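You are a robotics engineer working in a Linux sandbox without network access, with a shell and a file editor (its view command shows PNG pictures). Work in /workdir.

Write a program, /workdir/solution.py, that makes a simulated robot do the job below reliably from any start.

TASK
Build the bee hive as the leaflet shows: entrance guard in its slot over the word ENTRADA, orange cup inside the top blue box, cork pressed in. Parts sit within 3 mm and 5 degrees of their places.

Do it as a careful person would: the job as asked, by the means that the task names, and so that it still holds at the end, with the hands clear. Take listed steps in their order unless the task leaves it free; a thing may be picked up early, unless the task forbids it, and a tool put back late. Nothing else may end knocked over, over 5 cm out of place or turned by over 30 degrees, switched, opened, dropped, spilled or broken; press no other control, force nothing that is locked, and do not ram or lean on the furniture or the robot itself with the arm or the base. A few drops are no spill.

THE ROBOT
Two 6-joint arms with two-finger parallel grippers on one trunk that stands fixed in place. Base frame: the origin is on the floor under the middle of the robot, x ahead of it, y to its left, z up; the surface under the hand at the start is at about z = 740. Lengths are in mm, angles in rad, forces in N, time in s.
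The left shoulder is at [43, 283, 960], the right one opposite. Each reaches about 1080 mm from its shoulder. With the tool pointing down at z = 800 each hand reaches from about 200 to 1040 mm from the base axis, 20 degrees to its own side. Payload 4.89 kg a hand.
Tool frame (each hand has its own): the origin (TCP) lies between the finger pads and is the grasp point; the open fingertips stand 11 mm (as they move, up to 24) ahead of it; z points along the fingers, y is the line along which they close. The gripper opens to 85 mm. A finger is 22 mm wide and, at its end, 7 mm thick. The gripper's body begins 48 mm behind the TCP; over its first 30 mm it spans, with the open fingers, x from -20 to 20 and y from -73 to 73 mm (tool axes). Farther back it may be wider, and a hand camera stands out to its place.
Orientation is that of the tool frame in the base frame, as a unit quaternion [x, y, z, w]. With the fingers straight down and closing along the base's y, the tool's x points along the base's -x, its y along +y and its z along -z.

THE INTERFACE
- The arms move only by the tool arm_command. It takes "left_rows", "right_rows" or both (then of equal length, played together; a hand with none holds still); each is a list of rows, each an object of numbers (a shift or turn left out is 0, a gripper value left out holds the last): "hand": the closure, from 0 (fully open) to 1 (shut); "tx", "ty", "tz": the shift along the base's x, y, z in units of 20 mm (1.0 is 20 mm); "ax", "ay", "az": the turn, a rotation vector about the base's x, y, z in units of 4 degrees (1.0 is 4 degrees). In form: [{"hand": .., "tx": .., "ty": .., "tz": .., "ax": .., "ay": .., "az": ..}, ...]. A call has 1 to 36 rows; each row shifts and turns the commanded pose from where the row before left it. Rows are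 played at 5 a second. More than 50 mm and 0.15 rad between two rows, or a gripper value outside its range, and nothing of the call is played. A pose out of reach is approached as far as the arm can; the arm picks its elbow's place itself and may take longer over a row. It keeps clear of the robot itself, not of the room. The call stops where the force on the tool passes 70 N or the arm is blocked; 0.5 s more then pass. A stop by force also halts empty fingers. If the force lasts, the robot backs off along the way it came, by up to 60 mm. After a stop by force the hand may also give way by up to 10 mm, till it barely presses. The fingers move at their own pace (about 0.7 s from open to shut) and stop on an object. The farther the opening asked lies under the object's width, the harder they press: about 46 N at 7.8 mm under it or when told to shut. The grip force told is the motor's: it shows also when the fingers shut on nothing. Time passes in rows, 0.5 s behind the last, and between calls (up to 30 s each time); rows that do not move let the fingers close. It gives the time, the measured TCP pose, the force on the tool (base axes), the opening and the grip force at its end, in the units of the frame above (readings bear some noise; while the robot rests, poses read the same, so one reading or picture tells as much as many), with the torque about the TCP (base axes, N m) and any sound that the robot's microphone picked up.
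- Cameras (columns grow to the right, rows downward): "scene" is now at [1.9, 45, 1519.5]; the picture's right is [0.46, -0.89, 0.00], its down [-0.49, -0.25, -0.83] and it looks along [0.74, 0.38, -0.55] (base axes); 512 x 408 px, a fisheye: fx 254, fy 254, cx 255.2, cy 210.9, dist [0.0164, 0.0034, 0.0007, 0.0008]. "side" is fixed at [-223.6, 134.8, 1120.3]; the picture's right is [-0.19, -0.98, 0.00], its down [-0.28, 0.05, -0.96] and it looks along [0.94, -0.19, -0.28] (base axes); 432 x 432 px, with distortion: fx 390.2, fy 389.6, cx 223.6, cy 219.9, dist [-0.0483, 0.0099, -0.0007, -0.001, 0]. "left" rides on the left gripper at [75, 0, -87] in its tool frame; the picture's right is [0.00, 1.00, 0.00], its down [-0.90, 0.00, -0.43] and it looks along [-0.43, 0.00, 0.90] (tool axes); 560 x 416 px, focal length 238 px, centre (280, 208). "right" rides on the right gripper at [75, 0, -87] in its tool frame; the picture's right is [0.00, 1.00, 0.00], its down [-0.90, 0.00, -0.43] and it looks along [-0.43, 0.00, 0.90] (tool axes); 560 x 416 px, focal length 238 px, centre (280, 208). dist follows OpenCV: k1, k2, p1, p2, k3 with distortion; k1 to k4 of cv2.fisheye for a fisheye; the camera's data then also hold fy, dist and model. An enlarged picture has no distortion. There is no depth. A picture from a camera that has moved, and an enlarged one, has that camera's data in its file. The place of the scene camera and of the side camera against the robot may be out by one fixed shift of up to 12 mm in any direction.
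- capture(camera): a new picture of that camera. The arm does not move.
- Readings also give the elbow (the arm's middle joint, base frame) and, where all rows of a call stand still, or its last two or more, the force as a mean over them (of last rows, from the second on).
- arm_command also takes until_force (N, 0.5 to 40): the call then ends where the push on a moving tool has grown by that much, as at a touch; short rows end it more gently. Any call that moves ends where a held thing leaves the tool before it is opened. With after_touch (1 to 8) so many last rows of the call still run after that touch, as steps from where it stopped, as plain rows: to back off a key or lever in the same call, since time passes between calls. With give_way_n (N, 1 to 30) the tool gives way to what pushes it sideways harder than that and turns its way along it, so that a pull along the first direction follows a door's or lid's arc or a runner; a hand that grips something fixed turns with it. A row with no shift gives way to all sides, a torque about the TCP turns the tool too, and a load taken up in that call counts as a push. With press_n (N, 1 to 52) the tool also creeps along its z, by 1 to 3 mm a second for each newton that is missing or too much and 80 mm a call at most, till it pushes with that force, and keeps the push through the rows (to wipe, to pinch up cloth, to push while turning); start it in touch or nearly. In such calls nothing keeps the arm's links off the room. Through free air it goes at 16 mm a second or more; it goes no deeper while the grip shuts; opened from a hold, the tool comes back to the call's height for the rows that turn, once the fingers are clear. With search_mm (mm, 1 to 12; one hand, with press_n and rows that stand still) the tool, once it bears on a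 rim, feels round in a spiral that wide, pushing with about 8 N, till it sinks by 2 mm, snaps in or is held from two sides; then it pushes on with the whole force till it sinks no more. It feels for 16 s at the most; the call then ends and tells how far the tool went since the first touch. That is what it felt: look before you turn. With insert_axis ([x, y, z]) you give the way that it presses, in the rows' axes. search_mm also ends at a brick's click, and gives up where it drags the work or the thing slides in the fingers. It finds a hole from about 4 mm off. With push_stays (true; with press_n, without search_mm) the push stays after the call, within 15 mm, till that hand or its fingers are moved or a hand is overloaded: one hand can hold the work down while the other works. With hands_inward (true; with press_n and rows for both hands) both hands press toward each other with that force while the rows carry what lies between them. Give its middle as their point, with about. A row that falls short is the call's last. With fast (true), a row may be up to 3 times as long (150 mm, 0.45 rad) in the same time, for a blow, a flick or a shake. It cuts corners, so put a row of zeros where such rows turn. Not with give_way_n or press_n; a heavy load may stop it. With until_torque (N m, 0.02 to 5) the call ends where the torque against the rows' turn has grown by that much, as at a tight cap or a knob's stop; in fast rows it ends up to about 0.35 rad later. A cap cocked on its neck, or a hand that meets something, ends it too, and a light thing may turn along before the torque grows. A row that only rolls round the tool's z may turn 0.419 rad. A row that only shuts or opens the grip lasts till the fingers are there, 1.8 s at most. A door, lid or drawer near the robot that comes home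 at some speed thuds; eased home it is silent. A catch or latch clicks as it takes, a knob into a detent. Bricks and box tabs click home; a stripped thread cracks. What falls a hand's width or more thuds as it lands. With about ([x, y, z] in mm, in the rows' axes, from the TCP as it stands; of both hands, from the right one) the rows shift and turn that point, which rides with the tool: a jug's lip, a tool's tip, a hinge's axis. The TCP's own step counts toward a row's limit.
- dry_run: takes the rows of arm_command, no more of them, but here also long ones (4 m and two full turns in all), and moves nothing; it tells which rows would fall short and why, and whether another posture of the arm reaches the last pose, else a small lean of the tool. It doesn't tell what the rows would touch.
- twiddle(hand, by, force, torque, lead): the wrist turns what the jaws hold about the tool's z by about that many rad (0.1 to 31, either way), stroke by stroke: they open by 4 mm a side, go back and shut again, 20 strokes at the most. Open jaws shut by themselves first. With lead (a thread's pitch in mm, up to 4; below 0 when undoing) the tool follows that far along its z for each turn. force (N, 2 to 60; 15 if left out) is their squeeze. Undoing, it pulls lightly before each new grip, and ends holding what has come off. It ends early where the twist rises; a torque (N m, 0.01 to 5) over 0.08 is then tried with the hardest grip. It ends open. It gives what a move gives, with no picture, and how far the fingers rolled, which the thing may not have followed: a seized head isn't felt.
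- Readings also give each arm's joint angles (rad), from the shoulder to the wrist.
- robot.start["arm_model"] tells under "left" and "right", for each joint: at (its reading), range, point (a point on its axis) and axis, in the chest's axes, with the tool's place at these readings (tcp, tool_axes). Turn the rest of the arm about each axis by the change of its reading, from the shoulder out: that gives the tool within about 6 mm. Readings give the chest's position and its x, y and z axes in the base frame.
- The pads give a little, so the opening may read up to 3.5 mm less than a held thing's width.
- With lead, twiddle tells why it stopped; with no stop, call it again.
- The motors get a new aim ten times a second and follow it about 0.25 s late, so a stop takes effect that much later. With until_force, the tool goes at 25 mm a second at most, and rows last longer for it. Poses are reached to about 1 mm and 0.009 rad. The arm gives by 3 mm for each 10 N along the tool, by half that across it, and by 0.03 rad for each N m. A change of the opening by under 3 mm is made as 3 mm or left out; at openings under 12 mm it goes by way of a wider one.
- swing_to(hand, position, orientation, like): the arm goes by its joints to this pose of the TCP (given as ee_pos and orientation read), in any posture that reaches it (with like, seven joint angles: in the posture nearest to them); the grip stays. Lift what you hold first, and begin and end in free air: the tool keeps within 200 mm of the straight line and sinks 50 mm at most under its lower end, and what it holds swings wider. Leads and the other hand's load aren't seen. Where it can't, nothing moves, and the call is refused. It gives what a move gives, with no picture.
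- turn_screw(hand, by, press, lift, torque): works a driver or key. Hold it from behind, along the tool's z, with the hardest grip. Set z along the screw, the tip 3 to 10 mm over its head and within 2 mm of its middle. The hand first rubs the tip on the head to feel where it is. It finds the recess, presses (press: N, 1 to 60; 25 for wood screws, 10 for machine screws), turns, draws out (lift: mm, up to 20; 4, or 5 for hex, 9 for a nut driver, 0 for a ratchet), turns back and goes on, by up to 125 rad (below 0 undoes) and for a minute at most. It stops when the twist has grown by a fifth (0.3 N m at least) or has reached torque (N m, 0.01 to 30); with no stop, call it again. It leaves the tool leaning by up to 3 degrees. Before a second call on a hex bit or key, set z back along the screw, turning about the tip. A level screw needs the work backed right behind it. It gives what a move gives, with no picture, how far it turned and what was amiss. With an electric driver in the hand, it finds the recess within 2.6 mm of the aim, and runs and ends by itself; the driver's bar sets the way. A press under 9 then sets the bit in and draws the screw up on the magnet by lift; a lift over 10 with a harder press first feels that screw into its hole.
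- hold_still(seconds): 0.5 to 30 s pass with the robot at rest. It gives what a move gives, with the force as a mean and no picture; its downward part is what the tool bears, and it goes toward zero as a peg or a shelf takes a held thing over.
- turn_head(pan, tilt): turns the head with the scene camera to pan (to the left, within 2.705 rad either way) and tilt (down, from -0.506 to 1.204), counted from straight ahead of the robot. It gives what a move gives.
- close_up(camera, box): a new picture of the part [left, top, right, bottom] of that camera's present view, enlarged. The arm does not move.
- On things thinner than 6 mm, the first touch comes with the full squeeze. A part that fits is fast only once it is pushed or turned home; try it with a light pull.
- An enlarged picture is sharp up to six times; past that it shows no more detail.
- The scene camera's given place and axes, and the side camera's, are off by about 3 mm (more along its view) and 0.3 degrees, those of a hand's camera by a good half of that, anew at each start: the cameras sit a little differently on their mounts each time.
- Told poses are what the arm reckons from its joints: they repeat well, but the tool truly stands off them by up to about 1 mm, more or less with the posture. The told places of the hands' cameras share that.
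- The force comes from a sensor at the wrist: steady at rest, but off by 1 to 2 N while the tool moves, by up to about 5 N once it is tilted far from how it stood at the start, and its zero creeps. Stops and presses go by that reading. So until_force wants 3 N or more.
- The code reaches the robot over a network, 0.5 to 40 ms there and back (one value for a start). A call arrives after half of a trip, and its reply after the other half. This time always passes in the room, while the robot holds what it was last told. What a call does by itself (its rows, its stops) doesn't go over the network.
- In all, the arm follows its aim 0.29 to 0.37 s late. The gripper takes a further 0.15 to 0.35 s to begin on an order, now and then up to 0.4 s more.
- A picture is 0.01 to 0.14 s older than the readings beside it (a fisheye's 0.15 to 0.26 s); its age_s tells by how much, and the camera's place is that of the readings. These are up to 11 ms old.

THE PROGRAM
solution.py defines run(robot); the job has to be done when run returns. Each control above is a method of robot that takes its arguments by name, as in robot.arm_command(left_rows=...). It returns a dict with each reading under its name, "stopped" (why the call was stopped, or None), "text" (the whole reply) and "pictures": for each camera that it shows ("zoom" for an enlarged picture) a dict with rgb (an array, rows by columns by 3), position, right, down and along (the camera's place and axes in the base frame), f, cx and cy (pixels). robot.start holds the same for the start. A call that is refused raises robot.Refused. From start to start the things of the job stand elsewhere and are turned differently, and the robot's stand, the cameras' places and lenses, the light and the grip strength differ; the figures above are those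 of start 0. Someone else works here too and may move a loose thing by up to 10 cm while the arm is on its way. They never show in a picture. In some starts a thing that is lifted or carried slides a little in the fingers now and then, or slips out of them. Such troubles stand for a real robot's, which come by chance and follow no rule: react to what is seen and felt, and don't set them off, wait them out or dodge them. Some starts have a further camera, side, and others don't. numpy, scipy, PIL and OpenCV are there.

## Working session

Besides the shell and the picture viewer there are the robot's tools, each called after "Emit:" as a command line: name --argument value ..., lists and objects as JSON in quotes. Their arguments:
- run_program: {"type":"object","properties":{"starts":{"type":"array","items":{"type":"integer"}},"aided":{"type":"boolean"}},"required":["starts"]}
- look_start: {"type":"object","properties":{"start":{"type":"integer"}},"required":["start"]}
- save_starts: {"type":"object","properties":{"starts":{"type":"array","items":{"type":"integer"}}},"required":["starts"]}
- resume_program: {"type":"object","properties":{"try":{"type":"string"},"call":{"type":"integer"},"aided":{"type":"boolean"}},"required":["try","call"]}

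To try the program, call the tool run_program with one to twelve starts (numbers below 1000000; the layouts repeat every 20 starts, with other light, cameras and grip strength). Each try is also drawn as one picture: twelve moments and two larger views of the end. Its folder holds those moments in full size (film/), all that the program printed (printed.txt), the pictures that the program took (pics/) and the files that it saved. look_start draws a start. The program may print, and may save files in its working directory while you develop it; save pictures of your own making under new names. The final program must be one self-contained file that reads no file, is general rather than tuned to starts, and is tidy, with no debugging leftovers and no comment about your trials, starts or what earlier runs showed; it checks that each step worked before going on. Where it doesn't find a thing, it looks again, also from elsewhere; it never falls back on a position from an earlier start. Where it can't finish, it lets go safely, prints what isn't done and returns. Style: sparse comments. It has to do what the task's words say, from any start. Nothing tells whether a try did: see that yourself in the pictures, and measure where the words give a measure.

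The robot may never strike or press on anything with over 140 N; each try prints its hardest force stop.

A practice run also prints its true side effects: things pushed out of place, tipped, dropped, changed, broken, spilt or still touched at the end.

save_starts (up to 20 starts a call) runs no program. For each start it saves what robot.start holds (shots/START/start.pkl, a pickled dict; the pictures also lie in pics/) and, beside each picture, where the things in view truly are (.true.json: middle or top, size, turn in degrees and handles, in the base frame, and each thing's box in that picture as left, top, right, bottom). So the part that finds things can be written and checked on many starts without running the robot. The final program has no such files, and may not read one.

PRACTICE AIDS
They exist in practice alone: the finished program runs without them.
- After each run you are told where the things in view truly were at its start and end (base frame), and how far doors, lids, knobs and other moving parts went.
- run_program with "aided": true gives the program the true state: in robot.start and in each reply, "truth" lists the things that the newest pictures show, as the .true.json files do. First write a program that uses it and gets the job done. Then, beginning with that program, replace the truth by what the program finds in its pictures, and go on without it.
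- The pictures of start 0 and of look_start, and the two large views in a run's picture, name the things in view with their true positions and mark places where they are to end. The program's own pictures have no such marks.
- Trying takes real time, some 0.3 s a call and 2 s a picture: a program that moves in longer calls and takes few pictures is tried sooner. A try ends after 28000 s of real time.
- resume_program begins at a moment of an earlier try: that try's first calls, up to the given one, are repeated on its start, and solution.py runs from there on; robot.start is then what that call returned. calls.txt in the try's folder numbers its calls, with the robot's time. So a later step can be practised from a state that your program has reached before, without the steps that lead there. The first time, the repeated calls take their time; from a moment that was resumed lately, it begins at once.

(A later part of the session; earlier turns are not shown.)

Emit:
run_program --starts '[1051,1052,1053,1054,1055,1056]'

```text
start 1051: the program ran to its end; ended at 558 s after 288 calls; force stops 0; side effects: none; picture: runs/042_start1051/film.png
truly, at the start (base frame, mm): entrance guard middle [841.0, 47.0, 753.0], turned -6.0 degrees; brood box middle [843.0, 162.0, 766.0], turned 5.0 degrees; upper brood box middle [820.0, -124.0, 766.0], turned -146.0 degrees; honey super middle [644.0, 202.0, 761.0], turned -92.0 degrees; honey super middle [618.0, -123.0, 761.0], turned -132.0 degrees; feeder cup middle [632.0, 381.0, 753.0], turned -35.0 degrees; hive lid middle [667.0, -310.0, 760.0], turned -87.0 degrees; vent cork middle [583.0, 67.0, 754.0], turned -97.0 degrees; feeder bottle middle [780.0, -595.0, 822.0], turned 180.0 degrees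; parts block middle [785.0, 305.0, 748.0], turned -90.0 degrees
truly, at the end (base frame, mm): entrance guard middle [662.0, 10.0, 799.0], turned -90.0 degrees; brood box middle [731.0, 10.0, 791.0], turned -90.0 degrees; upper brood box middle [735.0, 9.0, 836.0], turned -90.0 degrees; honey super middle [736.0, 10.0, 911.0], turned -90.0 degrees; honey super middle [736.0, 10.0, 876.0], turned -90.0 degrees; feeder cup middle [736.0, 10.0, 908.0], turned -96.0 degrees; hive lid middle [736.0, 11.0, 945.0], turned -90.0 degrees; vent cork middle [736.0, 11.0, 951.0], turned -111.0 degrees
yellow box: in its place
guard: in its place
green box: in its place
blue box: in its place
blue box: in its place
cup: in its place
lid: in its place
cork: in its place

start 1052: the program ran to its end; ended at 567 s after 297 calls; force stops 0; side effects: none; picture: runs/042_start1052/film.png
truly, at the start (base frame, mm): entrance guard middle [874.0, 343.0, 753.0], turned -169.0 degrees; brood box middle [811.0, 125.0, 766.0], turned -90.0 degrees; upper brood box middle [815.0, -205.0, 766.0], turned -90.0 degrees; honey super middle [618.0, 183.0, 761.0], turned -174.0 degrees; honey super middle [679.0, -165.0, 761.0], turned -180.0 degrees; feeder cup middle [574.0, 333.0, 753.0], turned -131.0 degrees; hive lid middle [659.0, -315.0, 760.0], turned -89.0 degrees; vent cork middle [694.0, 58.0, 754.0], turned 75.0 degrees; parts block middle [785.0, 255.0, 748.0], turned -90.0 degrees
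truly, at the end (base frame, mm): entrance guard middle [662.0, -40.0, 799.0], turned -90.0 degrees; brood box middle [731.0, -40.0, 791.0], turned -90.0 degrees; upper brood box middle [735.0, -40.0, 836.0], turned -90.0 degrees; honey super middle [735.0, -40.0, 911.0], turned -90.0 degrees; honey super middle [735.0, -40.0, 876.0], turned 90.0 degrees; feeder cup middle [736.0, -39.0, 908.0], turned -176.0 degrees; hive lid middle [736.0, -40.0, 945.0], turned -90.0 degrees; vent cork middle [736.0, -40.0, 951.0], turned -11.0 degrees
yellow box: in its place
guard: in its place
green box: in its place
blue box: in its place
blue box: in its place
cup: in its place
lid: in its place
cork: in its place

start 1053: the program ran to its end; ended at 511 s after 255 calls; force stops 0; side effects: none; picture: runs/042_start1053/film.png
truly, at the start (base frame, mm): entrance guard middle [745.0, 337.0, 753.0], turned 105.0 degrees; brood box middle [797.0, 131.0, 766.0], turned -85.0 degrees; upper brood box middle [825.0, -202.0, 766.0], turned -90.0 degrees; honey super middle [644.0, 111.0, 761.0], turned -95.0 degrees; honey super middle [634.0, -172.0, 761.0], turned 151.0 degrees; feeder cup middle [869.0, -60.0, 753.0], turned -20.0 degrees; hive lid middle [754.0, -410.0, 760.0], turned 66.0 degrees; vent cork middle [691.0, 253.0, 754.0], turned -76.0 degrees; parts block middle [785.0, 255.0, 748.0], turned -90.0 degrees; feeder bottle middle [780.0, -645.0, 822.0], turned -180.0 degrees
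truly, at the end (base frame, mm): entrance guard middle [663.0, -41.0, 799.0], turned -90.0 degrees; brood box middle [732.0, -40.0, 791.0], turned -90.0 degrees; upper brood box middle [736.0, -41.0, 836.0], turned -90.0 degrees; honey super middle [737.0, -40.0, 911.0], turned -90.0 degrees; honey super middle [736.0, -40.0, 876.0], turned 90.0 degrees; feeder cup middle [736.0, -40.0, 908.0], turned -112.0 degrees; hive lid middle [737.0, -41.0, 945.0], turned 90.0 degrees; vent cork middle [737.0, -41.0, 951.0], turned -106.0 degrees
yellow box: in its place
guard: in its place
green box: in its place
blue box: in its place
blue box: in its place
cup: in its place
lid: in its place
cork: in its place

start 1054: the program ran to its end; ended at 550 s after 279 calls; force stops 0; side effects: none; picture: runs/042_start1054/film.png
truly, at the start (base frame, mm): entrance guard middle [910.0, -23.0, 753.0], turned -100.0 degrees; brood box middle [844.0, 110.0, 766.0], turned -151.0 degrees; upper brood box middle [889.0, -206.0, 766.0], turned -93.0 degrees; honey super middle [677.0, 172.0, 761.0], turned -90.0 degrees; honey super middle [675.0, -227.0, 761.0], turned -92.0 degrees; feeder cup middle [708.0, 346.0, 753.0], turned 114.0 degrees; hive lid middle [797.0, -427.0, 760.0], turned -134.0 degrees; vent cork middle [944.0, 275.0, 754.0], turned -60.0 degrees; parts block middle [835.0, 255.0, 748.0], turned -90.0 degrees; feeder bottle middle [830.0, -645.0, 822.0], turned -180.0 degrees
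truly, at the end (base frame, mm): entrance guard middle [712.0, -40.0, 799.0], turned -90.0 degrees; brood box middle [781.0, -40.0, 791.0], turned -90.0 degrees; upper brood box middle [784.0, -40.0, 836.0], turned -90.0 degrees; honey super middle [784.0, -40.0, 876.0], turned -90.0 degrees; honey super middle [784.0, -39.0, 911.0], turned -90.0 degrees; feeder cup middle [784.0, -38.0, 908.0], turned 69.0 degrees; hive lid middle [784.0, -39.0, 945.0], turned -90.0 degrees; vent cork middle [784.0, -39.0, 951.0], turned -104.0 degrees
yellow box: in its place
guard: in its place
green box: in its place
blue box: in its place
blue box: in its place
cup: in its place
lid: in its place
cork: in its place

start 1055: the program ran to its end; ended at 500 s after 257 calls; force stops 0; side effects: none; picture: runs/042_start1055/film.png
truly, at the start (base frame, mm): entrance guard middle [544.0, 267.0, 753.0], turned -115.0 degrees; brood box middle [808.0, 200.0, 766.0], turned -18.0 degrees; upper brood box middle [802.0, -122.0, 766.0], turned -82.0 degrees; honey super middle [648.0, 225.0, 761.0], turned -90.0 degrees; honey super middle [624.0, -225.0, 761.0], turned 141.0 degrees; feeder cup middle [575.0, -27.0, 753.0], turned 96.0 degrees; hive lid middle [831.0, -304.0, 760.0], turned 17.0 degrees; vent cork middle [778.0, 426.0, 754.0], turned -128.0 degrees; feeder bottle middle [780.0, -545.0, 822.0], turned 180.0 degrees; perch ring middle [655.0, -680.0, 747.0], turned -90.0 degrees; rain hood middle [840.0, -690.0, 755.0], turned -90.0 degrees; parts block middle [785.0, 355.0, 748.0], turned -90.0 degrees
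truly, at the end (base frame, mm): entrance guard middle [663.0, 61.0, 799.0], turned -90.0 degrees; brood box middle [732.0, 60.0, 791.0], turned -90.0 degrees; upper brood box middle [735.0, 60.0, 836.0], turned -90.0 degrees; honey super middle [735.0, 61.0, 911.0], turned -90.0 degrees; honey super middle [735.0, 60.0, 876.0], turned 90.0 degrees; feeder cup middle [736.0, 61.0, 908.0], turned 81.0 degrees; hive lid middle [735.0, 62.0, 945.0], turned 90.0 degrees; vent cork middle [735.0, 62.0, 951.0], turned 172.0 degrees
yellow box: in its place
guard: in its place
green box: in its place
blue box: in its place
blue box: in its place
cup: in its place
lid: in its place
cork: in its place

start 1056: the program ran to its end; ended at 568 s after 289 calls; force stops 0; side effects: none; picture: runs/042_start1056/film.png
truly, at the start (base frame, mm): entrance guard middle [944.0, 161.0, 753.0], turned 72.0 degrees; brood box middle [814.0, 59.0, 766.0], turned -76.0 degrees; upper brood box middle [804.0, -266.0, 766.0], turned -91.0 degrees; honey super middle [628.0, 82.0, 761.0], turned -132.0 degrees; honey super middle [653.0, -264.0, 761.0], turned -101.0 degrees; feeder cup middle [808.0, 284.0, 753.0], turned -73.0 degrees; hive lid middle [924.0, -434.0, 760.0], turned 91.0 degrees; vent cork middle [558.0, -49.0, 754.0], turned 124.0 degrees; parts block middle [785.0, 205.0, 748.0], turned -90.0 degrees; feeder bottle middle [780.0, -695.0, 822.0], turned 180.0 degrees
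truly, at the end (base frame, mm): entrance guard middle [663.0, -90.0, 799.0], turned -90.0 degrees; brood box middle [732.0, -90.0, 791.0], turned -90.0 degrees; upper brood box middle [735.0, -90.0, 836.0], turned -90.0 degrees; honey super middle [736.0, -90.0, 876.0], turned -90.0 degrees; honey super middle [736.0, -90.0, 911.0], turned -90.0 degrees; feeder cup middle [736.0, -90.0, 908.0], turned -88.0 degrees; hive lid middle [736.0, -90.0, 945.0], turned 90.0 degrees; vent cork middle [736.0, -90.0, 951.0], turned 126.0 degrees
yellow box: in its place
guard: in its place
green box: in its place
blue box: in its place
blue box: in its place
cup: in its place
lid: in its place
cork: in its place
```

```bash
cd /workdir && cmp solution.py backup/final_040.py && echo same; sed -n 1,82p solution.py; grep -n "#" solution.py | grep -v "^[0-9]*:# ---\|^[0-9]*:    # ---" | head -30; grep -n -i "open(\|pickle\|truth\|debug\|todo\|imwrite\|start [0-9]\|trial\|sleep" solution.py; grep -n "print(" solution.py; ls runs/041_start1045
```

```text
same
"""Builds the bee hive of the leaflet.

Parts are located by fitting edge models to camera pictures. A small planner picks a
hand, a grasp and a path that keep clear of everything seen. Every part is measured
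again in the hand before it is set down, and once more in its place afterwards.
"""
import collections
import contextlib
import functools
import itertools
import math

import cv2
import numpy as np
from scipy.optimize import least_squares
from scipy.spatial.transform import Rotation

X, Y, Z = np.eye(3)
HANDS = ("left", "right")


# ---------------------------------------------------------------- rigid motions

def frame(position=(0, 0, 0), rotation=None):
    pose = np.eye(4)
    pose[:3, 3] = position
    if rotation is not None:
        pose[:3, :3] = rotation
    return pose


def spin(vector):
    return cv2.Rodrigues(np.asarray(vector, float))[0]


def turn(axis, degrees):
    return frame(rotation=spin(axis * math.radians(degrees)))


def turn_vector(rotation):
    return Rotation.from_matrix(rotation).as_rotvec()


def inverse(pose):
    return frame(-pose[:3, :3].T @ pose[:3, 3], pose[:3, :3].T)


def carry(pose, points):
    return np.asarray(points, float) @ pose[:3, :3].T + pose[:3, 3]


def shifted(pose, shift):
    return frame(pose[:3, 3] + shift, pose[:3, :3])


def unit(vector):
    return vector / np.maximum(np.linalg.norm(vector, axis=-1, keepdims=True), 1e-9)


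def heading(vector):
    return math.degrees(math.atan2(vector[1], vector[0]))


def upright(pose):
    return frame(pose[:3, 3]) @ turn(Z, heading(pose[:3, 0]))


def angle_between(a, b):
    return math.degrees(math.acos(np.clip(unit(a) @ unit(b), -1, 1)))


def difference(a, b):
    """Distance in mm and angle in degrees between two poses."""
    cosine = (np.trace(a[:3, :3].T @ b[:3, :3]) - 1) / 2
    return float(np.linalg.norm(a[:3, 3] - b[:3, 3])), math.degrees(math.acos(np.clip(cosine, -1, 1)))


def between(a, b, share):
    rotation = spin(turn_vector(b[:3, :3] @ a[:3, :3].T) * share) @ a[:3, :3]
    return frame(a[:3, 3] + share * (b[:3, 3] - a[:3, 3]), rotation)


84:# A part's frame lies at the middle of its underside, z up, its front towards -y.
344:    # It leans on its spout and one edge of the plate, or lies on its back.
454:# Colours against the table's: log red/green and log green/blue, their spread, and
455:# the span of log brightness.
2264:            print(f"{step.thing.shape.name}: {trouble}")
2306:                print(f"{step.thing.shape.name}: in its place")
2325:        print("Stopped:", trouble)
2329:        print("Not done:", ", ".join(step.thing.shape.name for step in job.to_do()))
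calls.txt
film
film.png
pics
printed.txt
solution.py
```

```bash
cd /workdir && cat > /tmp/m.py <<'EOF'
import glob, cv2, numpy as np, os
def sheet(specs, out, cols=12, w=150, h=112):
    rows=[]
    for run,(a,b) in specs:
        fs=sorted(glob.glob(f'runs/{run}/pics/*.png'))[a:b]
        tiles=[]
        for f in fs:
            t=cv2.resize(cv2.imread(f),(w,h),interpolation=cv2.INTER_AREA)
            cv2.putText(t,run[-4:]+' '+os.path.basename(f)[:3],(2,12),0,.4,(0,255,255),1); tiles.append(t)
        while len(tiles)%cols: tiles.append(np.zeros((h,w,3),np.uint8))
        rows+=[np.hstack(tiles[k:k+cols]) for k in range(0,len(tiles),cols)]
    cv2.imwrite(out,np.vstack(rows))
sheet([('040_start1039',(-24,None)),('041_start1045',(-36,None)),('041_start1048',(-24,None))],'view/slips_a.png')
sheet([('040_start1041',(-44,-8)),('040_start1043',(-70,-14)),('041_start1044',(-40,-16))],'view/slips_b.png')
EOF
python3 /tmp/m.py
```

```text
(no output)
```

View /workdir/view/slips_a.png

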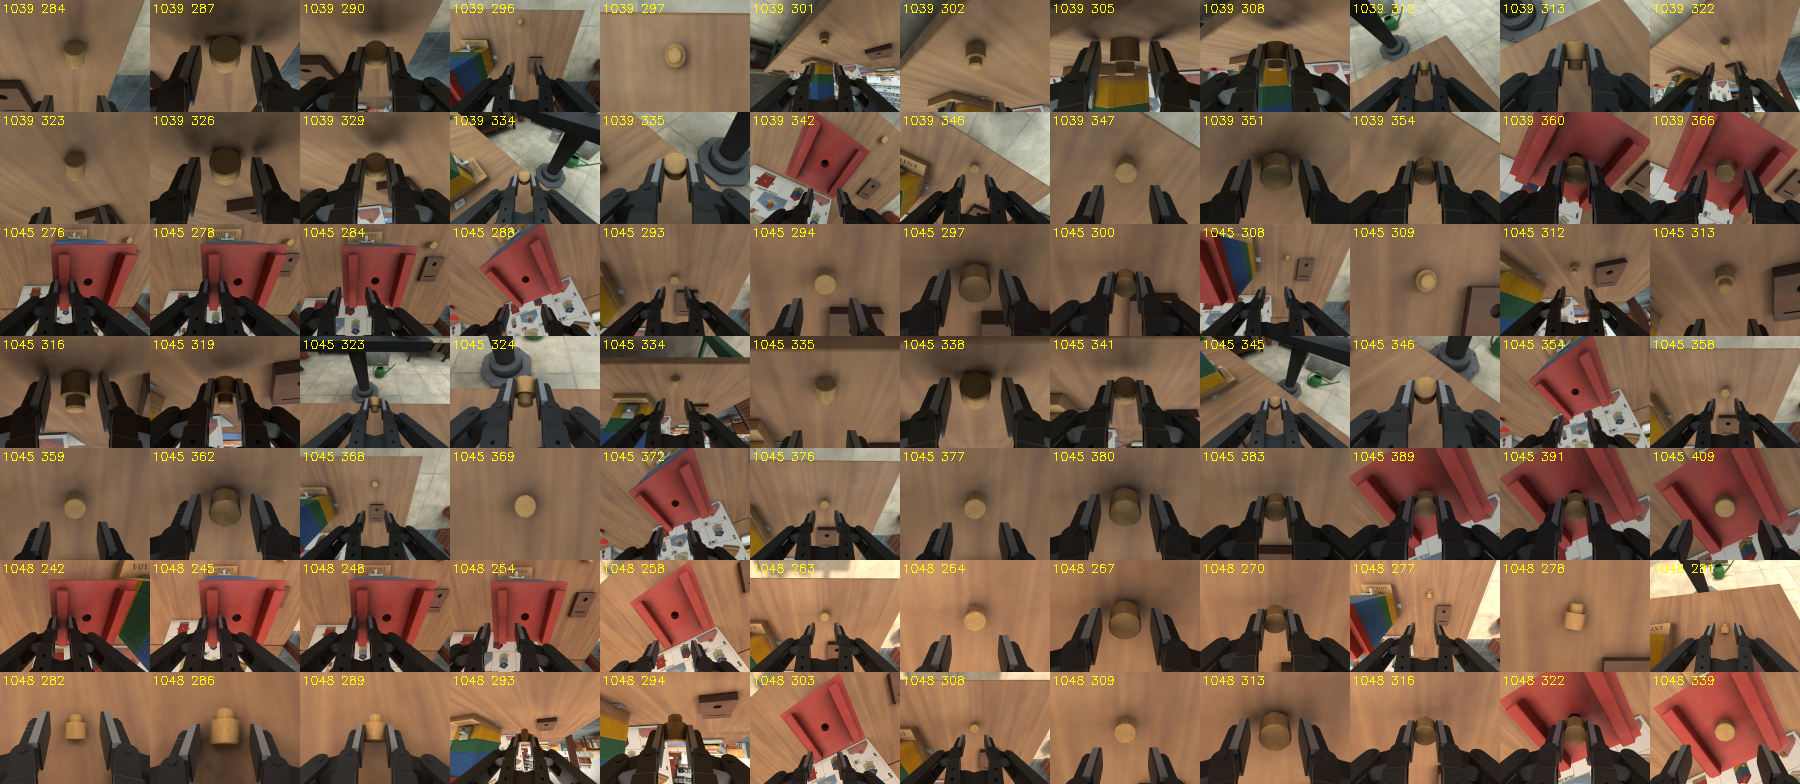

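View /workdir/view/slips_b.png

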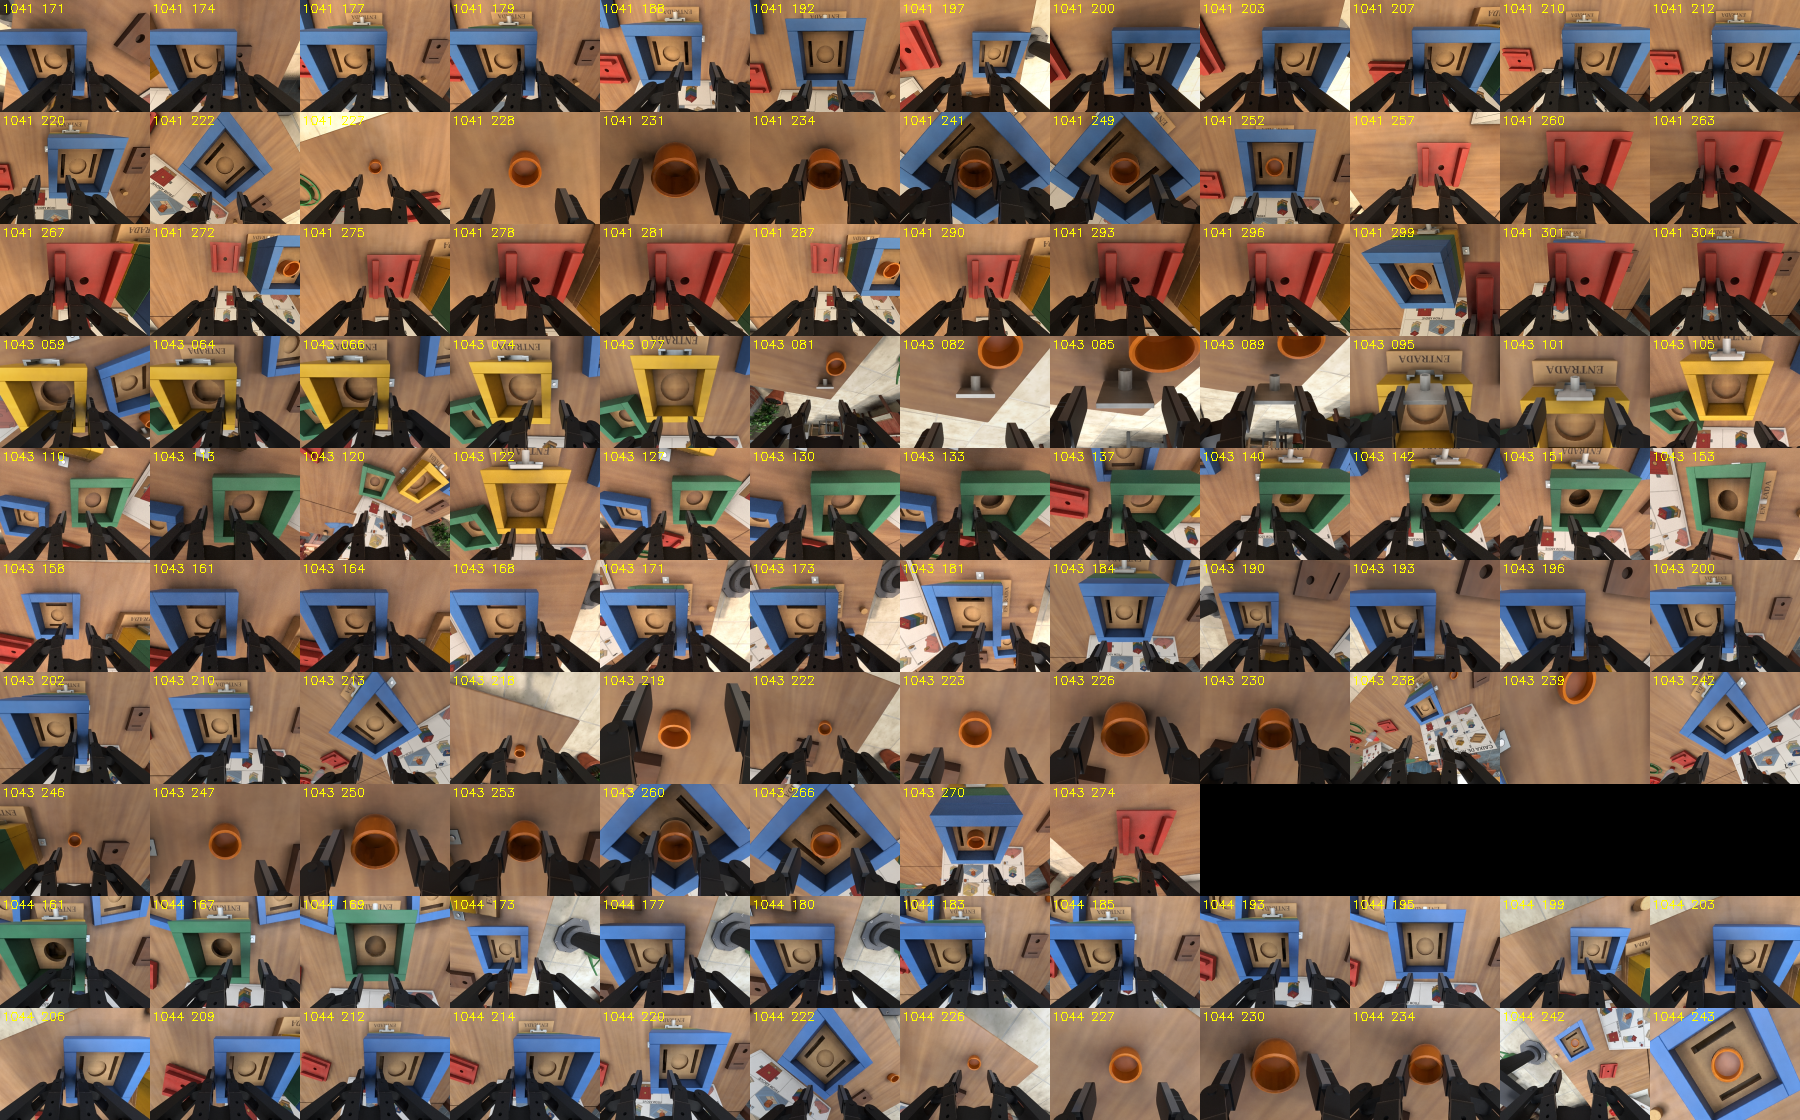

